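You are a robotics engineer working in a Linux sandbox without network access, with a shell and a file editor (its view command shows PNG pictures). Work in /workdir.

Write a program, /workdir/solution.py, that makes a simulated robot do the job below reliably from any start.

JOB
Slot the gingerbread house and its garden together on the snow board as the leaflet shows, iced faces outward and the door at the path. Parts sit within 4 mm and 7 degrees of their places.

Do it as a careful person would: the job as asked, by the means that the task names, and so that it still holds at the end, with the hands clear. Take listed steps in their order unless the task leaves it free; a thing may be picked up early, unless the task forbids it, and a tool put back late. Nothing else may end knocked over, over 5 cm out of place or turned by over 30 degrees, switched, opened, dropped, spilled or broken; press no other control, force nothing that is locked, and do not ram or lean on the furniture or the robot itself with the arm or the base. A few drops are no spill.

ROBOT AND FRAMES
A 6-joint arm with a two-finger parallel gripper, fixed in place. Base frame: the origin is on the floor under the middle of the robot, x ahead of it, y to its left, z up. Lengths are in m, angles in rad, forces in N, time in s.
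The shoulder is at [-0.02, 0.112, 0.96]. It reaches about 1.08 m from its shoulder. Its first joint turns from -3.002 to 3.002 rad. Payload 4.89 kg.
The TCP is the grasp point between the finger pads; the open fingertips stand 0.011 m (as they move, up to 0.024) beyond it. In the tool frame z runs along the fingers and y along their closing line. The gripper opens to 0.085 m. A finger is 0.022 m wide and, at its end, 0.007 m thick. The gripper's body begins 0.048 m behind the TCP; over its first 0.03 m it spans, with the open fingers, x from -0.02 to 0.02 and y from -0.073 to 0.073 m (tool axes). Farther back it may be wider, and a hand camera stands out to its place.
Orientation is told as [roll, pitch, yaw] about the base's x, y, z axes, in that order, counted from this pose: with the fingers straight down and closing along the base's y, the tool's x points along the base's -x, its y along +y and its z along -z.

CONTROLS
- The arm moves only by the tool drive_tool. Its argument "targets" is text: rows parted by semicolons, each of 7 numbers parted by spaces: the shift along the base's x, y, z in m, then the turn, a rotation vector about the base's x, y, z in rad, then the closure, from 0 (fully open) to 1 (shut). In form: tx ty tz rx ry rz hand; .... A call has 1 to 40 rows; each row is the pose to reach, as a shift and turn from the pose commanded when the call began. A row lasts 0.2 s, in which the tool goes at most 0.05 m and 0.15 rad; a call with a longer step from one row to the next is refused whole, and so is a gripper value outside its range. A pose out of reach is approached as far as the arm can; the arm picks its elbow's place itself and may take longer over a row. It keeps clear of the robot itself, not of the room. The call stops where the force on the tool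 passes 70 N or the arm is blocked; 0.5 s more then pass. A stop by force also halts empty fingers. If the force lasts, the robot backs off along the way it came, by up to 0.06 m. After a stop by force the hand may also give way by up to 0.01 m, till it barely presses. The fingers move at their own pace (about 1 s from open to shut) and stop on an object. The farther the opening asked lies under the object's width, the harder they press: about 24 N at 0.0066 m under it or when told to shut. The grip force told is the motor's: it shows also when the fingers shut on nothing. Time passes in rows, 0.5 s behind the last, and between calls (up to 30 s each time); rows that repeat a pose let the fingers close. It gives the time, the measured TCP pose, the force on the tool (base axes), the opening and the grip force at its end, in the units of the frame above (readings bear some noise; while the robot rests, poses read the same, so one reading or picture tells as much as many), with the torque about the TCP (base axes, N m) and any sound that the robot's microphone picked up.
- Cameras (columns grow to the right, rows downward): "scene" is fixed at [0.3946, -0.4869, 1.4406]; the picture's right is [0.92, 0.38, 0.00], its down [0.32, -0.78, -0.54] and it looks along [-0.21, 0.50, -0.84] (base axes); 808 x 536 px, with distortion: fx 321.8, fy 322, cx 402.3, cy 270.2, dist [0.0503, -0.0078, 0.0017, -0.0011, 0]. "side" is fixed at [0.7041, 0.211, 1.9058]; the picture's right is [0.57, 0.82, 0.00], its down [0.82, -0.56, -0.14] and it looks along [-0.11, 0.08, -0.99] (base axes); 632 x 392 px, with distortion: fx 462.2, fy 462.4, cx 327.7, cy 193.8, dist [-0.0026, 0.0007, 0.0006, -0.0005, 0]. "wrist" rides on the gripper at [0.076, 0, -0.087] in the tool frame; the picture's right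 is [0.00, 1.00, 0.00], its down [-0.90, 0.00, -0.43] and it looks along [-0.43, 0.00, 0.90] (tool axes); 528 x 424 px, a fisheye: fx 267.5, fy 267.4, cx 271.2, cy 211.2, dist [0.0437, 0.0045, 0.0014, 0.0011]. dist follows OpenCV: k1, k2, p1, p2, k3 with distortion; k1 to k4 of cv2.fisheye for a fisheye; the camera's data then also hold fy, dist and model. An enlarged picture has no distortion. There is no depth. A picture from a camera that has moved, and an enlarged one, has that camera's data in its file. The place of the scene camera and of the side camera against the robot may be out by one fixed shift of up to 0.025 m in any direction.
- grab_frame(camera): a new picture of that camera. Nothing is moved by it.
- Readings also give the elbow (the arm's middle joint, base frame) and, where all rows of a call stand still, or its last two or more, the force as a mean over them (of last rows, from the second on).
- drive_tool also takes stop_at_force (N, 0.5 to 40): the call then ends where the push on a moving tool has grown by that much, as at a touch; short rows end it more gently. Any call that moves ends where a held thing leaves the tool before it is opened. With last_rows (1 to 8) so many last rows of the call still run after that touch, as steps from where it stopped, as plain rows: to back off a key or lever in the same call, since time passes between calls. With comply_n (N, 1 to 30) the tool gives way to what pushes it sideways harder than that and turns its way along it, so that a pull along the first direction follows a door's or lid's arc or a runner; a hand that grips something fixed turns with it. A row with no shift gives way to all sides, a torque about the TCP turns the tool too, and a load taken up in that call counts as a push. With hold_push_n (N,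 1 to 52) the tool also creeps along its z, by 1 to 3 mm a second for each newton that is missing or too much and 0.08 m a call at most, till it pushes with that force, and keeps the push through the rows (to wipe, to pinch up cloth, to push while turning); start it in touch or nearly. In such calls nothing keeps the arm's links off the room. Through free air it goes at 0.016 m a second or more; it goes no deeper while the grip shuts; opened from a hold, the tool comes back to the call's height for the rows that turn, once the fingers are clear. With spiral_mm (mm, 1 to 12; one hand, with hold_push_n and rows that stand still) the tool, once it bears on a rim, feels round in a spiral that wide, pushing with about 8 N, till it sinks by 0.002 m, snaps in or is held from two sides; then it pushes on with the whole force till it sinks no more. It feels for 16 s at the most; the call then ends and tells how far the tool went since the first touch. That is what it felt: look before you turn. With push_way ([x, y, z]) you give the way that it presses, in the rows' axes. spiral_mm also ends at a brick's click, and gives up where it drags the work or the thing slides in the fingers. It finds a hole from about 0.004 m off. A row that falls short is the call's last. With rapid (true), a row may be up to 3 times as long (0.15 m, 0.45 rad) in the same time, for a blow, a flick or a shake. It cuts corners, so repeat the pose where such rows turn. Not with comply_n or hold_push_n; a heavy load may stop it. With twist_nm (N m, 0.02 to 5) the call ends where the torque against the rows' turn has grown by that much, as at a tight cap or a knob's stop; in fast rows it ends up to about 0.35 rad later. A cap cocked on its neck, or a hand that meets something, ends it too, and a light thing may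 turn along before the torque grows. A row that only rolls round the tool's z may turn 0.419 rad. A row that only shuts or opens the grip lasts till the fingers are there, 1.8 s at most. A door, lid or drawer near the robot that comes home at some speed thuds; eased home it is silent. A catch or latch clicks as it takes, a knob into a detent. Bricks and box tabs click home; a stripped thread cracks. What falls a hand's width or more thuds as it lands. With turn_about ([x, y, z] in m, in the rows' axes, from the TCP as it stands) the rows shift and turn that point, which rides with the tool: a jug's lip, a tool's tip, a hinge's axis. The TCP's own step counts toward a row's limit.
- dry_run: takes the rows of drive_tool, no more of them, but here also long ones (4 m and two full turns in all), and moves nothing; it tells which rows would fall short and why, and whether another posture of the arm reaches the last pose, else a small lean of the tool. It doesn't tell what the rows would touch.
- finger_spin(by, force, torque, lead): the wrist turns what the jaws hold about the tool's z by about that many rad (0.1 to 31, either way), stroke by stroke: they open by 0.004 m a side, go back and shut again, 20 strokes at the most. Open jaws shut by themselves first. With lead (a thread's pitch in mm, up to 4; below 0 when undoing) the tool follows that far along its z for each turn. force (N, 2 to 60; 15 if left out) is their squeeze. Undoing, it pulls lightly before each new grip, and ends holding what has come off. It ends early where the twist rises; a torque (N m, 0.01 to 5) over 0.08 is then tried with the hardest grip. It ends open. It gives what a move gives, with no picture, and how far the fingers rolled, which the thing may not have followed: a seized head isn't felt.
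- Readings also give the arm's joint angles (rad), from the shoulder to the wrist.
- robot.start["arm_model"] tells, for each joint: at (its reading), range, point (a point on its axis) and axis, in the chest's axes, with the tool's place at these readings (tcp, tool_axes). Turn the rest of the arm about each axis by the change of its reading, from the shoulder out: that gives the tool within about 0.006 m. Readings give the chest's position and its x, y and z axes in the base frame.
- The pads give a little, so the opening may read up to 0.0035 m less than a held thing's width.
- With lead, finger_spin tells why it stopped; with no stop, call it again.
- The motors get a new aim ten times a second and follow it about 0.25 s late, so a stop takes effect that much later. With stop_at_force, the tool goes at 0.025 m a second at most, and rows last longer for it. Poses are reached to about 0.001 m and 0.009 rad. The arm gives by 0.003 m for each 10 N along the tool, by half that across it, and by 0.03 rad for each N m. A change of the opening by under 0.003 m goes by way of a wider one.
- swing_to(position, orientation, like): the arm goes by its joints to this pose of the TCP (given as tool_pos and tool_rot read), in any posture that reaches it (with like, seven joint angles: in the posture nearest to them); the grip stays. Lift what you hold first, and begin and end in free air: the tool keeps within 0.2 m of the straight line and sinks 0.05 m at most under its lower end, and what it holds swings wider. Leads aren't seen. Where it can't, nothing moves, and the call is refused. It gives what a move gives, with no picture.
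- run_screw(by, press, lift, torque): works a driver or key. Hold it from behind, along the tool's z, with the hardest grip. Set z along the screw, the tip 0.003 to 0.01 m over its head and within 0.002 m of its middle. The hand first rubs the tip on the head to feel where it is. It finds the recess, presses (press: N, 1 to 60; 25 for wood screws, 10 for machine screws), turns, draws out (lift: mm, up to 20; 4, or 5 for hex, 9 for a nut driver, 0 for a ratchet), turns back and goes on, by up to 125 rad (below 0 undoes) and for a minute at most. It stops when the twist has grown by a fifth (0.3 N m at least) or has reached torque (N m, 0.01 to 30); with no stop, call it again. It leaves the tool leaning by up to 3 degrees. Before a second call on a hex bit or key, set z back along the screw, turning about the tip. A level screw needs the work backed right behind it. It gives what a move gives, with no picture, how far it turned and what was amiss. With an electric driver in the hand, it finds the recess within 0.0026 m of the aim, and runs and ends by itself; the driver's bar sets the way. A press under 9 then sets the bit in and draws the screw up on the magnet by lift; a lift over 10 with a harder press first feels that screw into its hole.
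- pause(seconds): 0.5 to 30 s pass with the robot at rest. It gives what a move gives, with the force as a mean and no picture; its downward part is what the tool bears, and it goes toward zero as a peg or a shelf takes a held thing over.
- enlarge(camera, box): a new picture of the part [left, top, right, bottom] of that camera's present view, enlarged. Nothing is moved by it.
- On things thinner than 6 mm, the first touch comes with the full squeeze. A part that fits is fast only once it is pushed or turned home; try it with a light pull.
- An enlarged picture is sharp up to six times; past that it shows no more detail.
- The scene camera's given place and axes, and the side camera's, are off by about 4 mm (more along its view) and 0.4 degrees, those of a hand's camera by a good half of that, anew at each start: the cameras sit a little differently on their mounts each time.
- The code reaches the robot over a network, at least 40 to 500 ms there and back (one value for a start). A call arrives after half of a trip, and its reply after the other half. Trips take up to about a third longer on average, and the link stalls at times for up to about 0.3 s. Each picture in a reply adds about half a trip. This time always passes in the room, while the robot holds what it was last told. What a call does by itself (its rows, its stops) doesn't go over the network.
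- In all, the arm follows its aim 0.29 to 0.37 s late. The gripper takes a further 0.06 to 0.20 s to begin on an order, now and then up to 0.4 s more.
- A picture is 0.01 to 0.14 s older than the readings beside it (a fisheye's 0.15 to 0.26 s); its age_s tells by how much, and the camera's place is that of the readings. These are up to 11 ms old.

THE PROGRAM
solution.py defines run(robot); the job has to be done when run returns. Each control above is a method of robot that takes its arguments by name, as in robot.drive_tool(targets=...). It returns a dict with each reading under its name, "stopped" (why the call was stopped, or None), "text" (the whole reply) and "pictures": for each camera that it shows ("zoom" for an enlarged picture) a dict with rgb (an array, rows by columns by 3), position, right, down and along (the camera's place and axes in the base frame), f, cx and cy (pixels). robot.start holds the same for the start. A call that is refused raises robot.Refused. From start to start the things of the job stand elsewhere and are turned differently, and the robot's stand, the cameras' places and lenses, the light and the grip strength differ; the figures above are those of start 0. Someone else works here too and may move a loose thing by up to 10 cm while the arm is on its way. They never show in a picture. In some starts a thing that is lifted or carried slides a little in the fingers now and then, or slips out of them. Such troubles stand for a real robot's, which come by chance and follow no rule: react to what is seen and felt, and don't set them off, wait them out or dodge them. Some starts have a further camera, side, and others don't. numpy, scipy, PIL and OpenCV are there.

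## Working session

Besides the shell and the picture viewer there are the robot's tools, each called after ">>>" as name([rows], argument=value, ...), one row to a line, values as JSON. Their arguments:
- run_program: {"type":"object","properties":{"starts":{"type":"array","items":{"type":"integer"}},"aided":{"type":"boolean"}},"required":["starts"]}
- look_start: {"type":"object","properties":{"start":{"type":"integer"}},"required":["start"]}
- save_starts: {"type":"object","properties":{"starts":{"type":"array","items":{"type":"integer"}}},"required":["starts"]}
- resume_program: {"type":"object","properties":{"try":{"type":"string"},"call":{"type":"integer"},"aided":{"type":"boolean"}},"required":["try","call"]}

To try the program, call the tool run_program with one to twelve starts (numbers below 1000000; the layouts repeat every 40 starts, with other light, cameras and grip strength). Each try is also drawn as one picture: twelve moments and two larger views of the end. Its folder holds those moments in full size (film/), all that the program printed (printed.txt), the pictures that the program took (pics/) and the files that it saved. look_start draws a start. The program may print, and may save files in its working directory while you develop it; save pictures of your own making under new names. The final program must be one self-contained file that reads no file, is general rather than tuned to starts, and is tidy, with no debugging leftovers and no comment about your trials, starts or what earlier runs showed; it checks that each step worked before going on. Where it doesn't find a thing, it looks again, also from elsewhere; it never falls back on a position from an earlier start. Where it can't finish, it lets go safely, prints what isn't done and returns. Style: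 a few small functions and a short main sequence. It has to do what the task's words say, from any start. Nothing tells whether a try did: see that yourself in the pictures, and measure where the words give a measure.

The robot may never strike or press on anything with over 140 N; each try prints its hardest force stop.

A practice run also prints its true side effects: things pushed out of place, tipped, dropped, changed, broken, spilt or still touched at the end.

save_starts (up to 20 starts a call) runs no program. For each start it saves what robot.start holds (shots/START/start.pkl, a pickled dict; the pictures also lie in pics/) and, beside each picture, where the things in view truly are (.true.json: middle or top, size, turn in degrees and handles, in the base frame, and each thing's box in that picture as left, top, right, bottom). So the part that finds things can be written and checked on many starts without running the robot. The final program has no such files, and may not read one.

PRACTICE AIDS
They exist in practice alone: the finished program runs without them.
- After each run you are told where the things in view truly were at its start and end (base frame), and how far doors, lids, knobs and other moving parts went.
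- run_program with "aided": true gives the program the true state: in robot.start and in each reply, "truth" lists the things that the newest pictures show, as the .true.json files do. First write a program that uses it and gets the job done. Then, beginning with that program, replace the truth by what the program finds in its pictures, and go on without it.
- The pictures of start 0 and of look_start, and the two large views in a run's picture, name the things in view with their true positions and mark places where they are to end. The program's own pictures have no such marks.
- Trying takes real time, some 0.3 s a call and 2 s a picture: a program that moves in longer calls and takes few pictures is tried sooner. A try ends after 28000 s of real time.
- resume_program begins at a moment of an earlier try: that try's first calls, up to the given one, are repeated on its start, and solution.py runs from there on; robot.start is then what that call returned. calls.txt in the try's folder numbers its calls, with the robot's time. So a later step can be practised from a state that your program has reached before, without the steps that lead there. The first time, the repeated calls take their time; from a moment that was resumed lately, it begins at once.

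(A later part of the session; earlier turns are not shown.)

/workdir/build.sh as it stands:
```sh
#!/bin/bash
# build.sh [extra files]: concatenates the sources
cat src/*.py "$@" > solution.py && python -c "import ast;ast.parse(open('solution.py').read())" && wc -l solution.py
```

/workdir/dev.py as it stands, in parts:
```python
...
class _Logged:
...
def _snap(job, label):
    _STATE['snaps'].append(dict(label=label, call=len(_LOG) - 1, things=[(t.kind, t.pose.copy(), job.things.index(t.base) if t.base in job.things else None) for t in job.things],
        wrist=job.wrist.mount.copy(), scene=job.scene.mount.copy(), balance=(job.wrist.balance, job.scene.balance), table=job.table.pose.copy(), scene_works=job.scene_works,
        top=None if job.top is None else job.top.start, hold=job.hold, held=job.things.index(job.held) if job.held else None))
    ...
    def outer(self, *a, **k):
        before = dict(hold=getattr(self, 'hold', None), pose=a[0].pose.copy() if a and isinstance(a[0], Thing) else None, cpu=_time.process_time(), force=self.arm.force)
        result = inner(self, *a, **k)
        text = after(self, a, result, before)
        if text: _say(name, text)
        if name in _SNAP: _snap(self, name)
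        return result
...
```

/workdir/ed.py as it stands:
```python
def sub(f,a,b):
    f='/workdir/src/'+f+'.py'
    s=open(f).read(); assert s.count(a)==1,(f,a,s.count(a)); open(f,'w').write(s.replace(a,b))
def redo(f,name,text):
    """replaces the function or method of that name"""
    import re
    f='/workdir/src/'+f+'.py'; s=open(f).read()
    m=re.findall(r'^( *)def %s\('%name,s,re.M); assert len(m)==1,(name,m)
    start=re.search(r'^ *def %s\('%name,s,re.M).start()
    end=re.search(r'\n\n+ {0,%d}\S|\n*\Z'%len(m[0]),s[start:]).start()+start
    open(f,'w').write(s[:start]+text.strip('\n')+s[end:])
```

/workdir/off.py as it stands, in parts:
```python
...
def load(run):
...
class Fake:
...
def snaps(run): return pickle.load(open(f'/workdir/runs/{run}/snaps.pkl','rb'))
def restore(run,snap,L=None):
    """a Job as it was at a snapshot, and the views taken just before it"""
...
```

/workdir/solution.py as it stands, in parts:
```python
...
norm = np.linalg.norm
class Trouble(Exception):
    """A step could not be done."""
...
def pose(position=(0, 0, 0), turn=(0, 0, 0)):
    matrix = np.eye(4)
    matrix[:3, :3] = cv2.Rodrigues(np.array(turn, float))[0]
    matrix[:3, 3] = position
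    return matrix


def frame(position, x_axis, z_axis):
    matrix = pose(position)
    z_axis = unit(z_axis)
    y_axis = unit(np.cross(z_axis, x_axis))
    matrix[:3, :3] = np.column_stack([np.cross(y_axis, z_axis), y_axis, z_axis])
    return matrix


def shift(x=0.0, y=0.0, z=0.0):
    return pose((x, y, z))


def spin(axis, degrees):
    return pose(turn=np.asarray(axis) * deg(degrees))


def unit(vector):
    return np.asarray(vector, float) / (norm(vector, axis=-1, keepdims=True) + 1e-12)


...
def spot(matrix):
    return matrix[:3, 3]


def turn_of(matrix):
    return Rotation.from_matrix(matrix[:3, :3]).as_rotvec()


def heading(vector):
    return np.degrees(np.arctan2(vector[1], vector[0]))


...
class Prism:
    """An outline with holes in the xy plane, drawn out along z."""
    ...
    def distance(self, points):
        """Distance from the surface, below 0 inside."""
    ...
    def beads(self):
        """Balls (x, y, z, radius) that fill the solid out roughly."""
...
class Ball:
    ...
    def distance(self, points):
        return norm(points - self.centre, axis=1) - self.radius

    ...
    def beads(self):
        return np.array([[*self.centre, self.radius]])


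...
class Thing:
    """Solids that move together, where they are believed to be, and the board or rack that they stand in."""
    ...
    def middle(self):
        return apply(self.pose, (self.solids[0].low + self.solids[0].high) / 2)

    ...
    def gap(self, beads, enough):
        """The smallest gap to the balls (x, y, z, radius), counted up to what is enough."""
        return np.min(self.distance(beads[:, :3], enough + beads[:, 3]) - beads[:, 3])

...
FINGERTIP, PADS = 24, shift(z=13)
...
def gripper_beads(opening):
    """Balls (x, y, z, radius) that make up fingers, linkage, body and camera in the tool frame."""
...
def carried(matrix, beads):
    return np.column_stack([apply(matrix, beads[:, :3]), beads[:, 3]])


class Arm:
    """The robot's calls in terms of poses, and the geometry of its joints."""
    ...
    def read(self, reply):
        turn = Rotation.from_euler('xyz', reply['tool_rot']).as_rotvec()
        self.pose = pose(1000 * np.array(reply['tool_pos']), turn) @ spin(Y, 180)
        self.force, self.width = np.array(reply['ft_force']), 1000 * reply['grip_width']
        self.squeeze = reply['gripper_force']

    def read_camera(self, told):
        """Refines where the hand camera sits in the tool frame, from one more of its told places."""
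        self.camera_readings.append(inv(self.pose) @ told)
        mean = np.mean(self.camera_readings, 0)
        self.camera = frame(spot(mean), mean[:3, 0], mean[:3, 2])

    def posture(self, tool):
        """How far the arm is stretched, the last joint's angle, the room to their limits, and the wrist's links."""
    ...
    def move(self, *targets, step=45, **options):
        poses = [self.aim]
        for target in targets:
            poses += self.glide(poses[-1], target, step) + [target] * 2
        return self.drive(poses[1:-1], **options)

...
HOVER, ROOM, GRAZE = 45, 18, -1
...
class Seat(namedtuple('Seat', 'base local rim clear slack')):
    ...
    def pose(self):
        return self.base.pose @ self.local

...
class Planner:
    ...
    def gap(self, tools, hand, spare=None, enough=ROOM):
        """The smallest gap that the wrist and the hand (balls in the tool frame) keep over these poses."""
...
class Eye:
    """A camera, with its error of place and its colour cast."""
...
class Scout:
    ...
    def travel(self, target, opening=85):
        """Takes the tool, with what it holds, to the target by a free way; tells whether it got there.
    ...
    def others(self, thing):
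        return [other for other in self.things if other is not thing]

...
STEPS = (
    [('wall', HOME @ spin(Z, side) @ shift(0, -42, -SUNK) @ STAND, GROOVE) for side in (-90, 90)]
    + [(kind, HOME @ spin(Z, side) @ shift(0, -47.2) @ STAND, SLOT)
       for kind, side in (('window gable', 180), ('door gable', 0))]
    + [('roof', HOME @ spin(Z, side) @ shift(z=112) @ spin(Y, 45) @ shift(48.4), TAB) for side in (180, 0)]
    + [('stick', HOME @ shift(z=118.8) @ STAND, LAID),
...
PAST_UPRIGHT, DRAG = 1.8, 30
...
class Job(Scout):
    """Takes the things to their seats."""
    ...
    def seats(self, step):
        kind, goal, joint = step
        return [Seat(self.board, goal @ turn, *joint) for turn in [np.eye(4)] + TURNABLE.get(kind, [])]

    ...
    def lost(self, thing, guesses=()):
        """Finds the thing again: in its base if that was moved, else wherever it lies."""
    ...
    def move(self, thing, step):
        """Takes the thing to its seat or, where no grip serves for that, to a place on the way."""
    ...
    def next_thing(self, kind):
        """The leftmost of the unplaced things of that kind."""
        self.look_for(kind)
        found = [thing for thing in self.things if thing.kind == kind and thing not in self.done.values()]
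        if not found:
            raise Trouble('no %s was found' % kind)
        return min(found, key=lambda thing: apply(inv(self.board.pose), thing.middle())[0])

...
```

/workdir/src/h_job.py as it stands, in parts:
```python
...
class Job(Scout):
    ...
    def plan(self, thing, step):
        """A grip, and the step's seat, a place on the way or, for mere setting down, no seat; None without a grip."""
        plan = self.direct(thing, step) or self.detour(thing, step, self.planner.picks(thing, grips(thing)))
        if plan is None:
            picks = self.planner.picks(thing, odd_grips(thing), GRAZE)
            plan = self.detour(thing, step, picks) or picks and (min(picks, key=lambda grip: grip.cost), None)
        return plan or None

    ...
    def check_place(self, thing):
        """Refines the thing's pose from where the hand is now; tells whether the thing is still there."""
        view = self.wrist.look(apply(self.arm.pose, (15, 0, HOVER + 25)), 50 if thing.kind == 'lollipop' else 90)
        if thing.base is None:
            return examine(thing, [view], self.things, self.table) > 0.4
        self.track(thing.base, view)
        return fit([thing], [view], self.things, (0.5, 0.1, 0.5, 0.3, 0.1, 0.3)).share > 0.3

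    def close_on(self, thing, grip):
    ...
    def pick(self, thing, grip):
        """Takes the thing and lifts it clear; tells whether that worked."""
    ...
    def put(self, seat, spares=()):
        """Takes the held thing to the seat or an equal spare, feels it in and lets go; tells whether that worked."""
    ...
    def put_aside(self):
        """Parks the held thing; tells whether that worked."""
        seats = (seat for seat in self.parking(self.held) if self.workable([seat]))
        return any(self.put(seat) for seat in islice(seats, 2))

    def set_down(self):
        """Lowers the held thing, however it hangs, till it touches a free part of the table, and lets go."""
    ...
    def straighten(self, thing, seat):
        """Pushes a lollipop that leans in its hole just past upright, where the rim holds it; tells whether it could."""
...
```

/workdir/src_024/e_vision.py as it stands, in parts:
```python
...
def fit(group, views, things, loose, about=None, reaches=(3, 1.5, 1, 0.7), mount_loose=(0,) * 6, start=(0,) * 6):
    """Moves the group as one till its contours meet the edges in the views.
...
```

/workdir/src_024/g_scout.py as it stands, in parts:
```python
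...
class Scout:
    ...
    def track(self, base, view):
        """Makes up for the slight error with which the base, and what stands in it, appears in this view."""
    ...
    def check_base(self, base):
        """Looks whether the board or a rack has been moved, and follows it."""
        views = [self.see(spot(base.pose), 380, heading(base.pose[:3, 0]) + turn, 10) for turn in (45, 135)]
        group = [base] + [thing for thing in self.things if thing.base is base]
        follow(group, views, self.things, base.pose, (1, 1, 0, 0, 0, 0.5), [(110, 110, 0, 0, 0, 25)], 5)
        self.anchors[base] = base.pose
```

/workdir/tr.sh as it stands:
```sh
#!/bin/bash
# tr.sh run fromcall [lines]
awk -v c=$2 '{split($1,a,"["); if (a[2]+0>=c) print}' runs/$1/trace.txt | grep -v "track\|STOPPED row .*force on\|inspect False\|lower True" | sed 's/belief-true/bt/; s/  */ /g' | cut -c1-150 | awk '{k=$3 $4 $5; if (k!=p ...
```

>>> run_program(starts=[55,69,67,77,65,62], aided=true)

```text
start 55: the program ran to its end; ended at 994 s after 503 calls; force stops 0; side effects: none; picture: runs/025_start55/film.png
truly, at the start (base frame, m): gingerbread side wall middle [0.774, 0.499, 0.782], turned -96.0 degrees; gingerbread door gable middle [0.823, 0.493, 0.801], turned -96.0 degrees; gingerbread roof panel middle [0.851, 0.695, 0.752], turned 47.0 degrees; gingerbread fence middle [0.674, 0.51, 0.767], turned -96.0 degrees; forked fir half middle [0.724, 0.505, 0.783], turned -96.0 degrees; red lollipop middle [0.57, 0.523, 0.746], turned 134.0 degrees; gingerbread side wall middle [0.807, -0.016, 0.782], turned -99.0 degrees; gingerbread window gable middle [0.857, -0.024, 0.801], turned -99.0 degrees; gingerbread roof panel middle [0.767, -0.184, 0.752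], turned 101.0 degrees; gingerbread fence middle [0.708, -0.001, 0.767], turned -99.0 degrees; pointed fir half middle [0.758, -0.009, 0.785], turned -99.0 degrees; red lollipop middle [0.596, 0.046, 0.746], turned 52.0 degrees; peppermint stick middle [0.619, -0.171, 0.754], turned -30.0 degrees; wooden rest middle [0.619, -0.171, 0.747], turned -30.0 degrees; biscuit rack middle [0.782, -0.012, 0.748], turned -99.0 degrees
truly, at the end (base frame, m): gingerbread side wall middle [0.773, 0.314, 0.782], turned -180.0 degrees; gingerbread door gable middle [0.727, 0.273, 0.812], turned -90.0 degrees; gingerbread roof panel middle [0.774, 0.317, 0.841], turned 90.0 degrees; gingerbread fence middle [0.658, 0.347, 0.767], turned -90.0 degrees; forked fir half middle [0.729, 0.153, 0.784], turned -90.0 degrees; red lollipop middle [0.657, 0.297, 0.772], turned 135.0 degrees; gingerbread side wall middle [0.774, 0.23, 0.782], turned 0.0 degrees; gingerbread window gable middle [0.821, 0.273, 0.812], turned 90.0 degrees; gingerbread roof panel middle [0.774, 0.229, 0.841], turned -90.0 degrees; gingerbread fence middle [0.658, 0.197, 0.767], turned -90.0 degrees; pointed fir half middle [0.729, 0.154, 0.796], turned -180.0 degrees; red lollipop middle [0.659, 0.246, 0.772], turned 59.0 degrees; peppermint stick middle [0.774, 0.273, 0.874], turned 90.0 degrees; grooved snow board middle [0.74, 0.25, 0.748], turned -90.0 degrees; biscuit rack middle [0.782, -0.012, 0.748], turned -99.0 degrees; biscuit rack middle [0.749, 0.502, 0.748], turned -96.0 degrees
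[133] drive_tool STOPPED row 11: the held thing left the tool; the command ['heard: thud'] [0.7, 0.4, 0.0]
[154] lost found door gable [692.1 259.1 795.7] yaw -171.8 z-axis [-0.09  0.66  0.74] y-axis [ 0.11 -0.74  0.67] belief-true [0.1 0.1 0.7] tilt 48 cpu 20
[385] straighten held thing True

start 69: the program ran to its end; ended at 425 s after 195 calls; force stops 0; side effects: none; picture: runs/025_start69/film.png
truly, at the start (base frame, m): gingerbread side wall middle [0.858, 0.437, 0.782], turned -74.0 degrees; gingerbread door gable middle [0.906, 0.45, 0.801], turned -74.0 degrees; gingerbread roof panel middle [0.897, 0.633, 0.752], turned 154.0 degrees; gingerbread fence middle [0.762, 0.409, 0.767], turned -74.0 degrees; forked fir half middle [0.81, 0.423, 0.783], turned -74.0 degrees; red lollipop middle [0.618, 0.089, 0.746], turned -84.0 degrees; gingerbread side wall middle [0.854, -0.12, 0.782], turned -98.0 degrees; gingerbread window gable middle [0.903, -0.127, 0.801], turned -98.0 degrees; gingerbread roof panel middle [0.902, -0.303, 0.752], turned 0.0 degrees; gingerbread fence middle [0.755, -0.106, 0.767], turned -98.0 degrees; pointed fir half middle [0.804, -0.113, 0.785], turned -98.0 degrees; red lollipop middle [0.632, -0.138, 0.746], turned 53.0 degrees; peppermint stick middle [0.642, -0.241, 0.754], turned -14.0 degrees; grooved snow board middle [0.79, 0.15, 0.748], turned -90.0 degrees; biscuit rack middle [0.834, 0.43, 0.748], turned -74.0 degrees
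truly, at the end (base frame, m): gingerbread side wall middle [0.824, 0.213, 0.782], turned -180.0 degrees; gingerbread door gable middle [0.777, 0.171, 0.812], turned -90.0 degrees; gingerbread roof panel middle [0.945, 0.615, 0.752], turned 154.0 degrees; gingerbread fence middle [0.767, 0.419, 0.767], turned -78.0 degrees; forked fir half middle [0.816, 0.43, 0.783], turned -78.0 degrees; red lollipop middle [0.618, 0.089, 0.746], turned -84.0 degrees; gingerbread side wall middle [0.824, 0.129, 0.782], turned 0.0 degrees; gingerbread window gable middle [0.87, 0.171, 0.812], turned 90.0 degrees; gingerbread roof panel middle [0.902, -0.303, 0.752], turned 0.0 degrees; gingerbread fence middle [0.755, -0.106, 0.767], turned -98.0 degrees; pointed fir half middle [0.804, -0.113, 0.785], turned -98.0 degrees; red lollipop middle [0.632, -0.138, 0.746], turned 53.0 degrees; peppermint stick middle [0.642, -0.241, 0.754], turned -14.0 degrees; biscuit rack middle [0.84, 0.435, 0.748], turned -78.0 degrees; grooved snow board middle [0.79, 0.15, 0.748], turned -90.0 degrees
[120] detour door gable [905.7 450.2 800.6] yaw -73.9: NONE cpu 0.0
[120] detour door gable [905.7 450.2 800.6] yaw -73.9: lean 46>46 cpu 0.4
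[194] lost found roof [945.9 615.  742.8] yaw 154.5 z-axis [0.01 0.   1.  ] y-axis [-0.43 -0.9   0.01] belief-true [ 1.   0.1 -0.7] tilt 0 cpu 27
[194] detour roof [945.9 615.  742.8] yaw 154.5: NONE cpu 0.0
[194] detour roof [945.9 615.  742.8] yaw 154.5: NONE cpu 0.0
[194] drag held thing False moved [0. 0. 0.]
Stopped, because the roof cannot be taken where it is.
Not done: roof, roof, stick, forked fir, pointed fir, lollipop, lollipop, fence, fence

start 67: the program ran to its end; ended at 1022 s after 520 calls; force stops 0; side effects: none; picture: runs/025_start67/film.png
truly, at the start (base frame, m): gingerbread side wall middle [0.744, 0.503, 0.782], turned -86.0 degrees; gingerbread door gable middle [0.794, 0.507, 0.801], turned -86.0 degrees; gingerbread roof panel middle [0.836, 0.719, 0.752], turned 123.0 degrees; gingerbread fence middle [0.644, 0.495, 0.767], turned -86.0 degrees; forked fir half middle [0.694, 0.499, 0.783], turned -86.0 degrees; red lollipop middle [0.71, 0.706, 0.746], turned 0.0 degrees; gingerbread side wall middle [0.723, 0.005, 0.782], turned -93.0 degrees; gingerbread window gable middle [0.773, 0.002, 0.801], turned -93.0 degrees; gingerbread roof panel middle [0.82, -0.208, 0.752], turned 133.0 degrees; gingerbread fence middle [0.623, 0.011, 0.767], turned -93.0 degrees; pointed fir half middle [0.673, 0.008, 0.785], turned -93.0 degrees; red lollipop middle [0.534, 0.13, 0.746], turned 42.0 degrees; peppermint stick middle [0.625, -0.19, 0.754], turned 21.0 degrees; wooden rest middle [0.625, -0.19, 0.747], turned 21.0 degrees; biscuit rack middle [0.698, 0.006, 0.748], turned -93.0 degrees
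truly, at the end (base frame, m): gingerbread side wall middle [0.724, 0.314, 0.782], turned -180.0 degrees; gingerbread door gable middle [0.677, 0.272, 0.812], turned -90.0 degrees; gingerbread roof panel middle [0.724, 0.316, 0.841], turned 90.0 degrees; gingerbread fence middle [0.608, 0.347, 0.767], turned -90.0 degrees; forked fir half middle [0.68, 0.153, 0.783], turned -90.0 degrees; red lollipop middle [0.608, 0.297, 0.773], turned 61.0 degrees; gingerbread side wall middle [0.725, 0.23, 0.782], turned 0.0 degrees; gingerbread window gable middle [0.772, 0.272, 0.812], turned 90.0 degrees; gingerbread roof panel middle [0.726, 0.228, 0.841], turned -90.0 degrees; gingerbread fence middle [0.608, 0.197, 0.767], turned -90.0 degrees; pointed fir half middle [0.68, 0.153, 0.796], turned -180.0 degrees; red lollipop middle [0.608, 0.246, 0.772], turned 57.0 degrees; peppermint stick middle [0.724, 0.272, 0.874], turned -90.0 degrees; grooved snow board middle [0.69, 0.25, 0.748], turned -90.0 degrees; biscuit rack middle [0.698, 0.006, 0.748], turned -93.0 degrees; leaflet middle [0.976, 0.162, 0.873], turned -91.0 degrees
[157] detour roof [837.5 720.5 743. ] yaw 123.2: NONE cpu 0.0
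[157] detour roof [837.5 720.5 743. ] yaw 123.2: lean 38>38 cpu 4.4
[170] drive_tool STOPPED row 8: the held thing left the tool; the commande [] [-1.1, -0.3, -1.2]
[192] lost found roof [827.7 714.8 743.3] yaw 125.8 z-axis [ 0.01 -0.    1.  ] y-axis [-0.81 -0.59  0.01] belief-true [ 0.8 -0.2 -0.2] tilt 0 cpu 31
[427] straighten held thing True

start 77: the program ran to its end; ended at 1145 s after 549 calls; force stops 0; side effects: none; picture: runs/025_start77/film.png
truly, at the start (base frame, m): gingerbread side wall middle [0.741, 0.498, 0.782], turned -106.0 degrees; gingerbread door gable middle [0.789, 0.484, 0.801], turned -106.0 degrees; gingerbread roof panel middle [0.943, 0.563, 0.752], turned 148.0 degrees; gingerbread fence middle [0.645, 0.526, 0.767], turned -106.0 degrees; forked fir half middle [0.693, 0.512, 0.783], turned -106.0 degrees; red lollipop middle [0.808, 0.707, 0.746], turned 76.0 degrees; gingerbread side wall middle [0.848, 0.001, 0.782], turned -88.0 degrees; gingerbread window gable middle [0.898, 0.003, 0.801], turned -88.0 degrees; gingerbread roof panel middle [0.819, -0.215, 0.752], turned 5.0 degrees; gingerbread fence middle [0.748, -0.002, 0.767], turned -88.0 degrees; pointed fir half middle [0.798, 0.0, 0.785], turned -88.0 degrees; red lollipop middle [0.63, 0.3, 0.746], turned -66.0 degrees; peppermint stick middle [0.659, -0.181, 0.754], turned 23.0 degrees; wooden rest middle [0.659, -0.181, 0.747], turned 23.0 degrees
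truly, at the end (base frame, m): gingerbread side wall middle [0.824, 0.314, 0.782], turned -180.0 degrees; gingerbread door gable middle [0.777, 0.272, 0.812], turned -90.0 degrees; gingerbread roof panel middle [0.825, 0.316, 0.841], turned 90.0 degrees; gingerbread fence middle [0.708, 0.347, 0.767], turned -90.0 degrees; forked fir half middle [0.78, 0.154, 0.783], turned -90.0 degrees; red lollipop middle [0.707, 0.297, 0.772], turned 148.0 degrees; gingerbread side wall middle [0.824, 0.23, 0.782], turned 0.0 degrees; gingerbread window gable middle [0.872, 0.272, 0.812], turned 90.0 degrees; gingerbread roof panel middle [0.824, 0.228, 0.841], turned -90.0 degrees; gingerbread fence middle [0.708, 0.196, 0.767], turned -90.0 degrees; pointed fir half middle [0.781, 0.154, 0.796], turned 0.0 degrees; red lollipop middle [0.708, 0.246, 0.772], turned 179.0 degrees; peppermint stick middle [0.823, 0.272, 0.874], turned 90.0 degrees; grooved snow board middle [0.79, 0.25, 0.748], turned -90.0 degrees; biscuit rack middle [0.717, 0.505, 0.748], turned -106.0 degrees; biscuit rack middle [0.823, 0.001, 0.748], turned -88.0 degrees
[163] detour roof [944.4 563.5 743.3] yaw 148.4: lean 38>38 cpu 3.0
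[350] detour lollipop [826.6 703.2 748.3] yaw -15.3: lean 38>37 cpu 0.9
[538] straighten held thing True

start 65: the program ran to its end; ended at 1081 s after 541 calls; force stops 0; side effects: none; picture: runs/025_start65/film.png
truly, at the start (base frame, m): gingerbread side wall middle [0.735, 0.442, 0.782], turned -95.0 degrees; gingerbread door gable middle [0.784, 0.437, 0.801], turned -95.0 degrees; gingerbread roof panel middle [0.736, 0.629, 0.752], turned 42.0 degrees; gingerbread fence middle [0.635, 0.451, 0.767], turned -95.0 degrees; forked fir half middle [0.685, 0.447, 0.783], turned -95.0 degrees; red lollipop middle [0.686, -0.011, 0.746], turned 134.0 degrees; gingerbread side wall middle [0.867, -0.046, 0.782], turned -93.0 degrees; gingerbread window gable middle [0.917, -0.049, 0.801], turned -93.0 degrees; gingerbread roof panel middle [0.982, -0.192, 0.752], turned 94.0 degrees; gingerbread fence middle [0.767, -0.04, 0.767], turned -93.0 degrees; pointed fir half middle [0.817, -0.043, 0.785], turned -93.0 degrees; red lollipop middle [0.63, 0.198, 0.746], turned -4.0 degrees; peppermint stick middle [0.663, -0.15, 0.754], turned -32.0 degrees; biscuit rack middle [0.71, 0.444, 0.748], turned -95.0 degrees; grooved snow board middle [0.79, 0.2, 0.748], turned -90.0 degrees
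truly, at the end (base frame, m): gingerbread side wall middle [0.823, 0.264, 0.782], turned -180.0 degrees; gingerbread door gable middle [0.776, 0.222, 0.812], turned -90.0 degrees; gingerbread roof panel middle [0.824, 0.266, 0.841], turned 90.0 degrees; gingerbread fence middle [0.708, 0.298, 0.767], turned -90.0 degrees; forked fir half middle [0.78, 0.103, 0.783], turned -90.0 degrees; red lollipop middle [0.707, 0.198, 0.772], turned 135.0 degrees; gingerbread side wall middle [0.824, 0.18, 0.782], turned 0.0 degrees; gingerbread window gable middle [0.871, 0.222, 0.812], turned 90.0 degrees; gingerbread roof panel middle [0.824, 0.178, 0.841], turned -90.0 degrees; gingerbread fence middle [0.708, 0.148, 0.767], turned -90.0 degrees; pointed fir half middle [0.78, 0.104, 0.796], turned -180.0 degrees; red lollipop middle [0.708, 0.247, 0.773], turned 2.0 degrees; peppermint stick middle [0.824, 0.222, 0.874], turned -90.0 degrees; grooved snow board middle [0.79, 0.2, 0.748], turned -90.0 degrees; biscuit rack middle [0.842, -0.044, 0.748], turned -93.0 degrees; wooden rest middle [0.663, -0.15, 0.747], turned -32.0 degrees
[368] straighten held thing True
[384] straighten held thing True
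[435] straighten held thing True

start 62: the program ran to its end; ended at 954 s after 499 calls; force stops 0; side effects: none; picture: runs/025_start62/film.png
truly, at the start (base frame, m): gingerbread side wall middle [0.779, 0.49, 0.782], turned -90.0 degrees; gingerbread door gable middle [0.829, 0.489, 0.801], turned -90.0 degrees; gingerbread roof panel middle [0.804, 0.686, 0.752], turned 95.0 degrees; gingerbread fence middle [0.679, 0.49, 0.767], turned -90.0 degrees; forked fir half middle [0.729, 0.49, 0.783], turned -90.0 degrees; red lollipop middle [0.9, 0.451, 0.746], turned -96.0 degrees; gingerbread side wall middle [0.8, 0.007, 0.782], turned -90.0 degrees; gingerbread window gable middle [0.85, 0.007, 0.801], turned -90.0 degrees; gingerbread roof panel middle [0.852, -0.234, 0.752], turned 155.0 degrees; gingerbread fence middle [0.7, 0.007, 0.767], turned -90.0 degrees; pointed fir half middle [0.75, 0.007, 0.785], turned -90.0 degrees; red lollipop middle [0.946, -0.054, 0.746], turned -4.0 degrees; peppermint stick middle [0.732, -0.155, 0.754], turned -18.0 degrees; grooved snow board middle [0.79, 0.25, 0.748], turned -90.0 degrees; biscuit rack middle [0.754, 0.49, 0.748], turned -90.0 degrees; biscuit rack middle [0.775, 0.007, 0.748], turned -90.0 degrees
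truly, at the end (base frame, m): gingerbread side wall middle [0.823, 0.314, 0.782], turned 180.0 degrees; gingerbread door gable middle [0.776, 0.272, 0.812], turned -90.0 degrees; gingerbread roof panel middle [0.823, 0.316, 0.841], turned 90.0 degrees; gingerbread fence middle [0.708, 0.346, 0.767], turned -90.0 degrees; forked fir half middle [0.78, 0.153, 0.783], turned -90.0 degrees; red lollipop middle [0.709, 0.297, 0.773], turned 14.0 degrees; gingerbread side wall middle [0.824, 0.23, 0.782], turned 0.0 degrees; gingerbread window gable middle [0.871, 0.272, 0.812], turned 90.0 degrees; gingerbread roof panel middle [0.825, 0.228, 0.841], turned -90.0 degrees; gingerbread fence middle [0.708, 0.197, 0.767], turned -90.0 degrees; pointed fir half middle [0.781, 0.153, 0.796], turned 180.0 degrees; red lollipop middle [0.708, 0.246, 0.772], turned 60.0 degrees; peppermint stick middle [0.823, 0.272, 0.874], turned 90.0 degrees; grooved snow board middle [0.79, 0.25, 0.748], turned -90.0 degrees; biscuit rack middle [0.775, 0.007, 0.748], turned -90.0 degrees; leaflet middle [1.046, 0.222, 0.873], turned -93.0 degrees
[319] detour lollipop [917.6 446.4 750.4] yaw -11.7: lean 15>15 cpu 0.8
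[389] straighten held thing True
```

```bash
cd /workdir; grep -h "track" runs/025_start*/trace.txt | awk '{print $4, int(substr($5,2)*10)/10}' | sort | uniq -c | tr '\n' ';'; echo; cat > mkres.py <<'E'
# mkres.py run call [lost]: builds a solution.py that goes on from the last snapshot up to that call
exec(open('off.py').read())
import base64,subprocess,zlib
run_,call=sys.argv[1],int(sys.argv[2])
L=pickle.load(open(f'runs/{run_}/log.pkl','rb')); S=[s for s in snaps(run_) if s['call']<=call]
start={k:v for k,v in L[0][2].items() if k not in('truth','text')}
for cam,p in start['pictures'].items(): p['shape']=cv2.imread(f'runs/{run_}/pics/000_{cam}.png').shape
job,_=restore(run_,S[-1]); readings=load(run_); arm=Arm(Fake(readings)); eye=Eye(arm,'wrist')
for name,kw,r in readings[1:call+1]:
    if 'tool_pos' in r: arm.read(r)
    if name in('enlarge','grab_frame') and kw['camera']=='wrist':
        p=list(r['pictures'].values())[0]; arm.read_camera(frame(1000*np.array(p['position']),p['right'],p['along']))
data=dict(start=start,snap=S[-1],done=min(13,sum(s['label']=='do' for s in S)),lost=len(sys.argv)>3,camera=arm.camera)
print(S[-1]['label'],S[-1]['call'],'done',data['done'])
open('o_res.py','w').write('''
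import base64 as _b64, zlib as _zlib
_RES = _pickle.loads(_zlib.decompress(_b64.b64decode(%r)))
def _survey(job):
    snap = _RES['snap']; th = job.things
    th += [Thing(k, p) for k, p, b in snap['things']]
    for t, (k, p, b) in zip(th, snap['things']): t.base = None if b is None else th[b]
    job.board = th[0]; job.wrist.mount, job.scene.mount = snap['wrist'], snap['scene']; job.wrist.balance, job.scene.balance = snap['balance']
    job.scene_works = snap['scene_works']; job.table.pose = snap['table']; job.top = Prism('t', snap['top'], (0, 2000))
    job.arm.camera_readings = [_RES['camera']] * 20; job.arm.camera = _RES['camera']
    job.arm.read(_RES['now']); job.arm.aim, job.arm.opening = job.arm.pose, job.arm.width
    for n in range(_RES['done']):
        seat = job.seats(STEPS[n])[0]
        t = job.done[n] = min((t for t in th if t.kind == STEPS[n][0]), key=lambda t: norm(spot(t.pose) - spot(seat.pose))); t.lift = seat.lift
    _snap(job, 'survey')
    for n in range(_RES['done']): _snap(job, 'do')
    if _RES['lost']:
        t = th[snap['held']] if snap['held'] is not None else job.next_thing(STEPS[_RES['done']][0])
        if snap['held'] is not None or t.base: t.pose, t.base = pose(spot(job.arm.pose)) @ pose(turn=turn_of(t.pose)), None
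        job.arm.move(job.arm.aim @ shift(z=-HOVER), step=10)
        job.lost(t)
Job.survey = _survey
_do, _SKIP = Job.do, set(range(_RES['done']))
def _do_res(job, number):
    if number in _SKIP: return _SKIP.remove(number)
    if number > _RES['done'] + %d: raise Trouble('enough')
    _do(job, number)
Job.do = _do_res
_run2 = run
def run(robot):
    class R:
        Refused, start = robot.Refused, _RES['start']
        def __getattr__(self, name): return getattr(robot, name)
    _RES['now'] = robot.start
    for p in R.start['pictures'].values(): p['rgb'] = np.full(p['shape'], 99, np.uint8)
    _run2(R())
'''%(base64.b64encode(zlib.compress(pickle.dumps(data))),int(os.environ.get('MORE',0))))
subprocess.run('./build.sh dev.py o_res.py',shell=True)
E
cat > e1.py <<'E'
from ed import *
redo('h_job','drag','''
    def drags(self, thing):
        """Poses in which the shut fingers touch the thing from above, ways to slide it, and what these are worth."""
        outward, hand = unit((thing.middle() - self.arm.shoulder) * (1, 1, 0)), gripper_beads(0)
        for yaw in range(0, 360, 30):
            way = spin(Z, yaw + heading(thing.pose[:3, 0]))[:3, 0] * DRAG
            shifted = Thing(thing.kind, pose(0.6 * way) @ thing.pose)
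            room = [other.gap(carried(shifted.pose, thing.beads()), 15) for other in self.others(thing)]
            if min(room) < -1.5 or self.top.distance(shifted.middle()[None])[0] > -30:
                continue
            for (lean, nearer), flip in product(((0, 0), (1, 0), (1, 30), (1, 42)), (1, -1)):
                column = thing.middle() - nearer * outward + np.outer(np.arange(-30, 30), Z)
                tool = frame((0, 0, 0), flip * (outward if lean else way), lean * outward - Z)
                tips = carried(tool, hand[hand[:, 2] > FINGERTIP - 5])
                tip = tips[tips[:, 2] < tips[:, 2].min() + 0.1].mean(0)
                for top in column[thing.distance(column, 1) < 0.1][-1:]:
                    touch = pose(top - way / 4 - tip[:3] + tip[3] * Z) @ tool
                    if self.planner.gap([touch, pose(way) @ touch, shift(z=10) @ touch], hand, thing) > 0.5 \\
                            and thing.gap(carried(touch, hand), 5) > -1.5:
                        yield touch, way, sum(room) - lean * (50 + way @ outward) - nearer

    def drag(self, thing):
        """Slides the thing under a fingertip to where the fingers have more room for it; tells whether it could."""
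        touch, way, _ = max(self.drags(thing), key=lambda option: option[2], default=(None,) * 3)
        if touch is None or not self.travel(shift(z=10) @ touch, 0):
            return False
        self.arm.move(shift(z=-4) @ touch, step=1, stop_at_force=2)
        pressed = shift(z=-1.2) @ self.arm.aim
        self.arm.move(pressed, pose(way) @ pressed, step=3, stop_at_force=12)
        self.arm.move(self.arm.aim @ shift(z=-HOVER), step=10)
        self.lost(thing)
        return True
''')
E
python e1.py; cat > t42.py <<'E'
exec(open('off.py').read())
run_='025_start69'; s=snaps(run_)[-1]; job,V=restore(run_,s); t=job.things[-1]
for touch,way,w in sorted(job.drags(t),key=lambda o:-o[2])[:5]: print(spot(touch).round(),touch[:3,2],way.round(),round(w),job.arm.posture(touch).slack)
E
python t42.py; python mkres.py 025_start69 194
```

```text
    199 board 0;     48 rack 0;      7 table 0;
[920. 597. 769.] [ 0.58  0.4  -0.71] [-25. -17.   0.] 205 17.64344552525631
[921. 593. 769.] [ 0.58  0.4  -0.71] [-30.  -2.   0.] 201 18.688029021054945
[917. 599. 769.] [ 0.58  0.4  -0.71] [-13. -27.   0.] 201 18.60605050174763
[910. 590. 769.] [ 0.58  0.4  -0.71] [-25. -17.   0.] 193 29.72266165038161
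[913. 600. 769.] [ 0.58  0.4  -0.71] [  2. -30.   0.] 190 21.32320223046952
1964 solution.py
direct 194 done 4
```

>>> resume_program(try="025_start69", call=194, aided=true)

```text
start 69: the program ran to its end; ended at 554 s after 56 calls; force stops 0; side effects: none; picture: runs/026_start69/film.png
truly, at the start (base frame, m): gingerbread side wall middle [0.858, 0.437, 0.782], turned -74.0 degrees; gingerbread door gable middle [0.906, 0.45, 0.801], turned -74.0 degrees; gingerbread roof panel middle [0.897, 0.633, 0.752], turned 154.0 degrees; gingerbread fence middle [0.762, 0.409, 0.767], turned -74.0 degrees; forked fir half middle [0.81, 0.423, 0.783], turned -74.0 degrees; red lollipop middle [0.618, 0.089, 0.746], turned -84.0 degrees; gingerbread side wall middle [0.854, -0.12, 0.782], turned -98.0 degrees; gingerbread window gable middle [0.903, -0.127, 0.801], turned -98.0 degrees; gingerbread roof panel middle [0.902, -0.303, 0.752], turned 0.0 degrees; gingerbread fence middle [0.755, -0.106, 0.767], turned -98.0 degrees; pointed fir half middle [0.804, -0.113, 0.785], turned -98.0 degrees; red lollipop middle [0.632, -0.138, 0.746], turned 53.0 degrees; peppermint stick middle [0.642, -0.241, 0.754], turned -14.0 degrees; grooved snow board middle [0.79, 0.15, 0.748], turned -90.0 degrees; biscuit rack middle [0.834, 0.43, 0.748], turned -74.0 degrees
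truly, at the end (base frame, m): gingerbread side wall middle [0.824, 0.213, 0.782], turned -180.0 degrees; gingerbread door gable middle [0.777, 0.171, 0.812], turned -90.0 degrees; gingerbread roof panel middle [0.823, 0.215, 0.841], turned 90.0 degrees; gingerbread fence middle [0.767, 0.419, 0.767], turned -79.0 degrees; forked fir half middle [0.819, 0.43, 0.784], turned -79.0 degrees; red lollipop middle [0.618, 0.089, 0.746], turned -84.0 degrees; gingerbread side wall middle [0.824, 0.129, 0.782], turned 0.0 degrees; gingerbread window gable middle [0.87, 0.171, 0.812], turned 90.0 degrees; gingerbread roof panel middle [0.902, -0.303, 0.752], turned 0.0 degrees; gingerbread fence middle [0.755, -0.106, 0.767], turned -98.0 degrees; pointed fir half middle [0.804, -0.113, 0.785], turned -98.0 degrees; red lollipop middle [0.632, -0.138, 0.746], turned 53.0 degrees; peppermint stick middle [0.642, -0.241, 0.754], turned -14.0 degrees; grooved snow board middle [0.79, 0.15, 0.748], turned -90.0 degrees; leaflet middle [1.094, 0.067, 0.873], turned -86.0 degrees; biscuit rack middle [0.841, 0.435, 0.748], turned -79.0 degrees
[0] detour roof [945.9 615.  742.8] yaw 154.5: NONE cpu 0.0
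[0] detour roof [945.9 615.  742.8] yaw 154.5: NONE cpu 0.0
[24] lost found roof [920.1 597.4 743.3] yaw 154.5 z-axis [0.01 0.   1.  ] y-axis [-0.43 -0.9   0.  ] belief-true [ 0.2  0.5 -0.2] tilt 0 cpu 26
[24] drag held thing True moved [-26. -18.   1.]
Stopped, because enough.
Not done: roof, stick, forked fir, pointed fir, lollipop, lollipop, fence, fence
```

```bash
cd /workdir; grep -h "track" runs/02[345]_start*/trace.txt | sed 's/\[ */[/g' | awk '{print $4, int(substr($5,2)*10)/10}' | sort | uniq -c | tr '\n' ';' | sed 's/  */ /g'; echo; grep -h "track rack" runs/025_start69/trace.txt | cut -c1-120; grep -h "track rack" runs/02[345]_start*/trace.txt | sed 's/\[ */[/g' | sort -k5 | head -8 | cut -c1-120;  ./tr.sh 026_start69 0 30
```

```text
 2 board 0; 3 board 0.2; 5 board 0.3; 11 board 0.4; 32 board 0.5; 48 board 0.6; 92 board 0.7; 177 board 0.8; 230 board 0.9; 1 rack 0; 1 rack 0.6; 2 rack 0.7; 58 rack 0.8; 67 rack 0.9; 24 table 0; 1 table 0.1; 1 table 0.2; 1 table 0.3; 1 table 0.5; 3 table 0.6; 4 table 0.7; 3 table 0.8;
[32 t68] track rack [  0.9 107. ] at [ 0.36 -0.17  0.  ] [-0.    0.   -0.03]
[65 t125] track rack [  0.9 113. ] at [-0.05  0.1   0.  ] [-0.   -0.    0.02]
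[94 t178] track rack [  0.89 127.  ] at [ 0.1  -0.07  0.  ] [-0.   -0.    0.01]
[123 t240] track rack [ 0.84 80.  ] at [-0.14 -0.06  0.  ] [-0.    0.    0.02]
[132 t261] track rack [  0.83 124.  ] at [-0.   -0.43 -0.  ] [-0. -0.  0.]
[136 t272] track rack [ 0.86 76.  ] at [ 0.21 -0.17  0.  ] [-0.   -0.   -0.03]
[145 t284] track rack [ 0.87 81.  ] at [-0.09 -0.31  0.  ] [-0.   -0.   -0.05]
[150 t295] track rack [  0.92 128.  ] at [ 0.07 -0.    0.  ] [-0.   -0.   -0.02]
[289 t614] track rack [0 0] at [0. 0. 0.] [-0. -0. -0.]
[189 t415] track rack [0.69 92.  ] at [0.12 -0.09  0.  ] [-0.    0.   -0.06]
[653 t1496] track rack [0.76 80.  ] at [0.07 -0.27  0.  ] [0.    0.   -0.01]
[301 t634] track rack [0.79 44.  ] at [-0.13 -0.28  0.  ] [-0.   -0.   -0.03]
[132 t261] track rack [0.83 124.  ] at [-0.   -0.43 -0.  ] [-0. -0.  0.]
[292 t622] track rack [0.84 56.  ] at [0.06 -0.03  0.  ] [0.   -0.    0.01]
[123 t240] track rack [0.84 80.  ] at [-0.14 -0.06  0.  ] [-0.    0.    0.02]
[474 t1116] track rack [0.84 83.  ] at [-0.2  -0.43  0.  ] [0.   -0.   -0.06]
[0 t0] detour roof [945.9 615. 742.8] yaw 154.5: NONE cpu 0.0
[0 t0] detour roof [945.9 615. 742.8] yaw 154.5: NONE cpu 0.0
[24 t496] confirm True roof [920.1 597.4 743.3] yaw 154.5 bt [ 0.2 0.5 -0.2] tilt 0
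[24 t496] lost found roof [920.1 597.4 743.3] yaw 154.5 z-axis [0.01 0. 1. ] y-axis [-0.43 -0.9 0. ] bt [ 0.2 0.5 -0.2] tilt 0 cpu 26
[24 t496] drag held thing True moved [-26. -18. 1.]
[24 t496] direct roof [920.1 597.4 743.3] yaw 154.5: lean 45>60 cpu 0.2
[27 t502] check_place True moved [ 0.3 -1.22 -0.19] [-0.06 0.05 0.01] bt [ 0.4 1.7 -0.4] tilt 0
[31 t509] close_on True width 18.8 squeeze 22.1 force [0. 0.8 2.1]
[32 t511] showing_pose from hover [70. 60.] cpu 0.5
[35 t515] follow roof met 0.55 2
[35 t515] check_hold met 0.55 moved [ 0. -0.23 0.61] [-0.19 0.35 -0.03] w 18.8 sq 21.7 bt [ 0.6 -0.8 -0.5] tilt 45
[38 t521] check_hold met 0.62 moved [ 0.43 0.09 -0.23] [-0.04 -0.55 0.11] w 18.8 sq 21.6 bt [ 1.6 -0.4 -0.1] tilt 45
[47 t533] check_hold met 0.63 moved [ 0.1 0.13 -0.09] [-0.02 -0.01 -0.04] w 18.8 sq 21.4 bt [ 1.1 -0.8 0.8] tilt 45
[47 t533] sits True [-0.93 -0.14 0.52] [-0.11 -0.21 0.29] bt [ 1.1 -0.8 0.8] tilt 45
[49 t538] put True on board
[55 t551] sits True [-0.1 0.91 -0.37] [0.05 0.37 0.05] bt [ 0.1 -0.8 0.5] tilt 45
[55 t551] inspect True
[55 t551] do DONE roof cpu 35
```

```bash
cd /workdir; cat > t43.py <<'E'
# when did things of that name move: t43.py run name
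import pickle,sys,numpy as np
L=pickle.load(open(f'runs/{sys.argv[1]}/log.pkl','rb')); seen=[]
for i,(name,kw,r) in enumerate(L):
    T=r.get('truth') or []; T=T['things'] if isinstance(T,dict) else T
    for x in T:
        k=(x['centre'],x['yaw'],x['tilt'])
        if sys.argv[2] in x['name'] and k not in seen and (len(sys.argv)<4 or int(sys.argv[3])<=i<=int(sys.argv[4])): seen.append(k); print(i,name,x['name'][-12:],*k,'tool',r.get('tool_pos'),r.get('ft_force'))
E
python t43.py 025_start69 "forked"; python t43.py 025_start69 rack; python t43.py 026_start69 "forked"; python t43.py 025_start69 roof
```

```text
0 start ked fir half [0.81, 0.423, 0.783] -74.0 0 tool [0.5301, 0.2757, 1.0154] [0.7, 0.2, 0.4]
126 drive_tool ked fir half [0.815, 0.43, 0.783] -78.0 0 tool [0.9117, 0.422, 0.8386] [-1.2, -1.0, 0.0]
127 drive_tool ked fir half [0.816, 0.43, 0.783] -78.0 0 tool [0.9123, 0.4229, 0.8652] [0.2, -0.4, 0.1]
0 start biscuit rack [0.834, 0.43, 0.748] -74.0 0 tool [0.5301, 0.2757, 1.0154] [0.7, 0.2, 0.4]
7 drive_tool biscuit rack [0.829, -0.117, 0.748] -98.0 0 tool [0.7129, 0.107, 0.879] [0.1, 0.4, -0.3]
126 drive_tool biscuit rack [0.84, 0.435, 0.748] -78.0 0 tool [0.9117, 0.422, 0.8386] [-1.2, -1.0, 0.0]
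1 drive_tool ked fir half [0.819, 0.43, 0.784] -79.0 5 tool [0.869, 0.5036, 0.8486] [0.4, 0.7, -0.5]
0 start d roof panel [0.897, 0.633, 0.752] 154.0 0 tool [0.5301, 0.2757, 1.0154] [0.7, 0.2, 0.4]
0 start d roof panel [0.902, -0.303, 0.752] 0.0 0 tool [0.5301, 0.2757, 1.0154] [0.7, 0.2, 0.4]
174 drive_tool d roof panel [0.945, 0.615, 0.752] 154.0 0 tool [0.8804, 0.5962, 0.803] [-0.6, 0.6, 0.6]
```

```bash
cd /workdir; cat > t44.py <<'E'
exec(open('off.py').read())
L=pickle.load(open('runs/026_start69/log.pkl','rb'))
for i in range(4): print(i,L[i][0],str(L[i][1])[:150],L[i][2].get('tool_pos'),L[i][2].get('tool_rot'),L[i][2].get('grip_width'),L[i][2].get('time_s'))
run_='025_start69'; s=snaps(run_)[-1]; job,V=restore(run_,s)
print(spot(job.arm.pose),job.arm.pose[:3,2],job.arm.width)
for o in (85,52,19,0): print(o,[(t.kind,round(float(t.gap(carried(job.arm.pose,gripper_beads(o)),40)),1)) for t in job.things if t.gap(carried(job.arm.pose,gripper_beads(o)),40)<39])
E
python t44.py; tail -4 runs/025_start69/calls.txt | cut -c1-150
```

```text
0 start {} [0.5301, 0.2757, 1.0154] [0.0, -0.002, 0.0] 0.0853 0.0
1 drive_tool {'targets': '0.00000 0.00000 0.00000 -0.00000 0.00000 -0.00000 1.00000; 0.00000 0.00000 0.00000 -0.00000 0.00000 -0.00000 1.00000'} [0.869, 0.5036, 0.8486] [0.0, -0.349, 1.571] 0.0001 418.6
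2 drive_tool {'targets': '0.00508 0.00934 -0.00396 0.01631 -0.02761 -0.09557 1.00000; 0.01016 0.01869 -0.00792 0.03795 -0.05592 -0.19102 1.00000; 0.01525 0.02803 - [0.9198, 0.5986, 0.7773] [-0.002, -0.786, 0.606] 0.0001 422.2
3 drive_tool {'targets': '0.00000 0.00000 -0.00100 -0.00000 -0.00000 0.00000 1.00000; 0.00000 0.00000 -0.00200 -0.00000 -0.00000 0.00000 1.00000; 0.00000 0.00000 - [0.9192, 0.5966, 0.7717] [-0.002, -0.786, 0.606] 0.0001 424.8
[868.3 503.1 849.4] [-0.    0.34 -0.94] 85.1
85 []
52 []
19 []
0 []
192 417.2 s drive_tool
193 420.4 s drive_tool
194 420.5 s enlarge
195 424.9 s drive_tool
```

```bash
cd /workdir; cat > e1.py <<'E'
from ed import *
redo('h_job','move','''
    def carry(self, thing, grip, seat, spares):
        """Takes the thing to the seat or an equal spare; failing that, puts it down elsewhere and finds it anew."""
        try:
            if not self.pick(thing, grip) or seat and self.put(seat, spares) or self.put_aside():
                return
            self.set_down()
        except Dropped:
            self.held = None
        self.arm.move(self.arm.aim @ shift(z=-HOVER), step=10)
        self.lost(thing, [seat.pose] if seat else [])

    def move(self, thing, step):
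        """Takes the thing to its seat or, where no grip serves for that, to a place on the way."""
        base = thing.base
        if thing.kind == 'lollipop' and base and self.straighten(thing, self.seats(step)[0]):
            return
        grip, seat = self.plan(thing, step) or (None, None)
        if grip:
            self.carry(thing, grip, seat, self.seats(step) if seat and seat.base is self.board else [])
            if base and not np.allclose(grip.skew, np.eye(4)):
                self.check_base(base)
        elif not self.drag(thing):
            raise Trouble('the %s cannot be taken where it is' % thing.kind)
''')
sub('h_job','''        self.track(thing.base, view)
        return fit([thing], [view], self.things, (0.5, 0.1, 0.5, 0.3, 0.1, 0.3)).share > 0.3
''','''        return self.track(thing.base, view).share > 0.45 \\
            and fit([thing], [view], self.things, (0.5, 0.1, 0.5, 0.3, 0.1, 0.3)).share > 0.3
''')
E
python e1.py; sed -i "s/^_FORCE, _FORCE_COUNT, _EARLY = .*/_FORCE, _FORCE_COUNT, _EARLY = ['wall', 'door gable', 'window gable', 'forked fir', 'pointed fir', 'fence', 'roof', 'stick', 'lollipop'], 3, 0.5/" dev.py; ./build.sh dev.py
```

```text
1933 solution.py
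```

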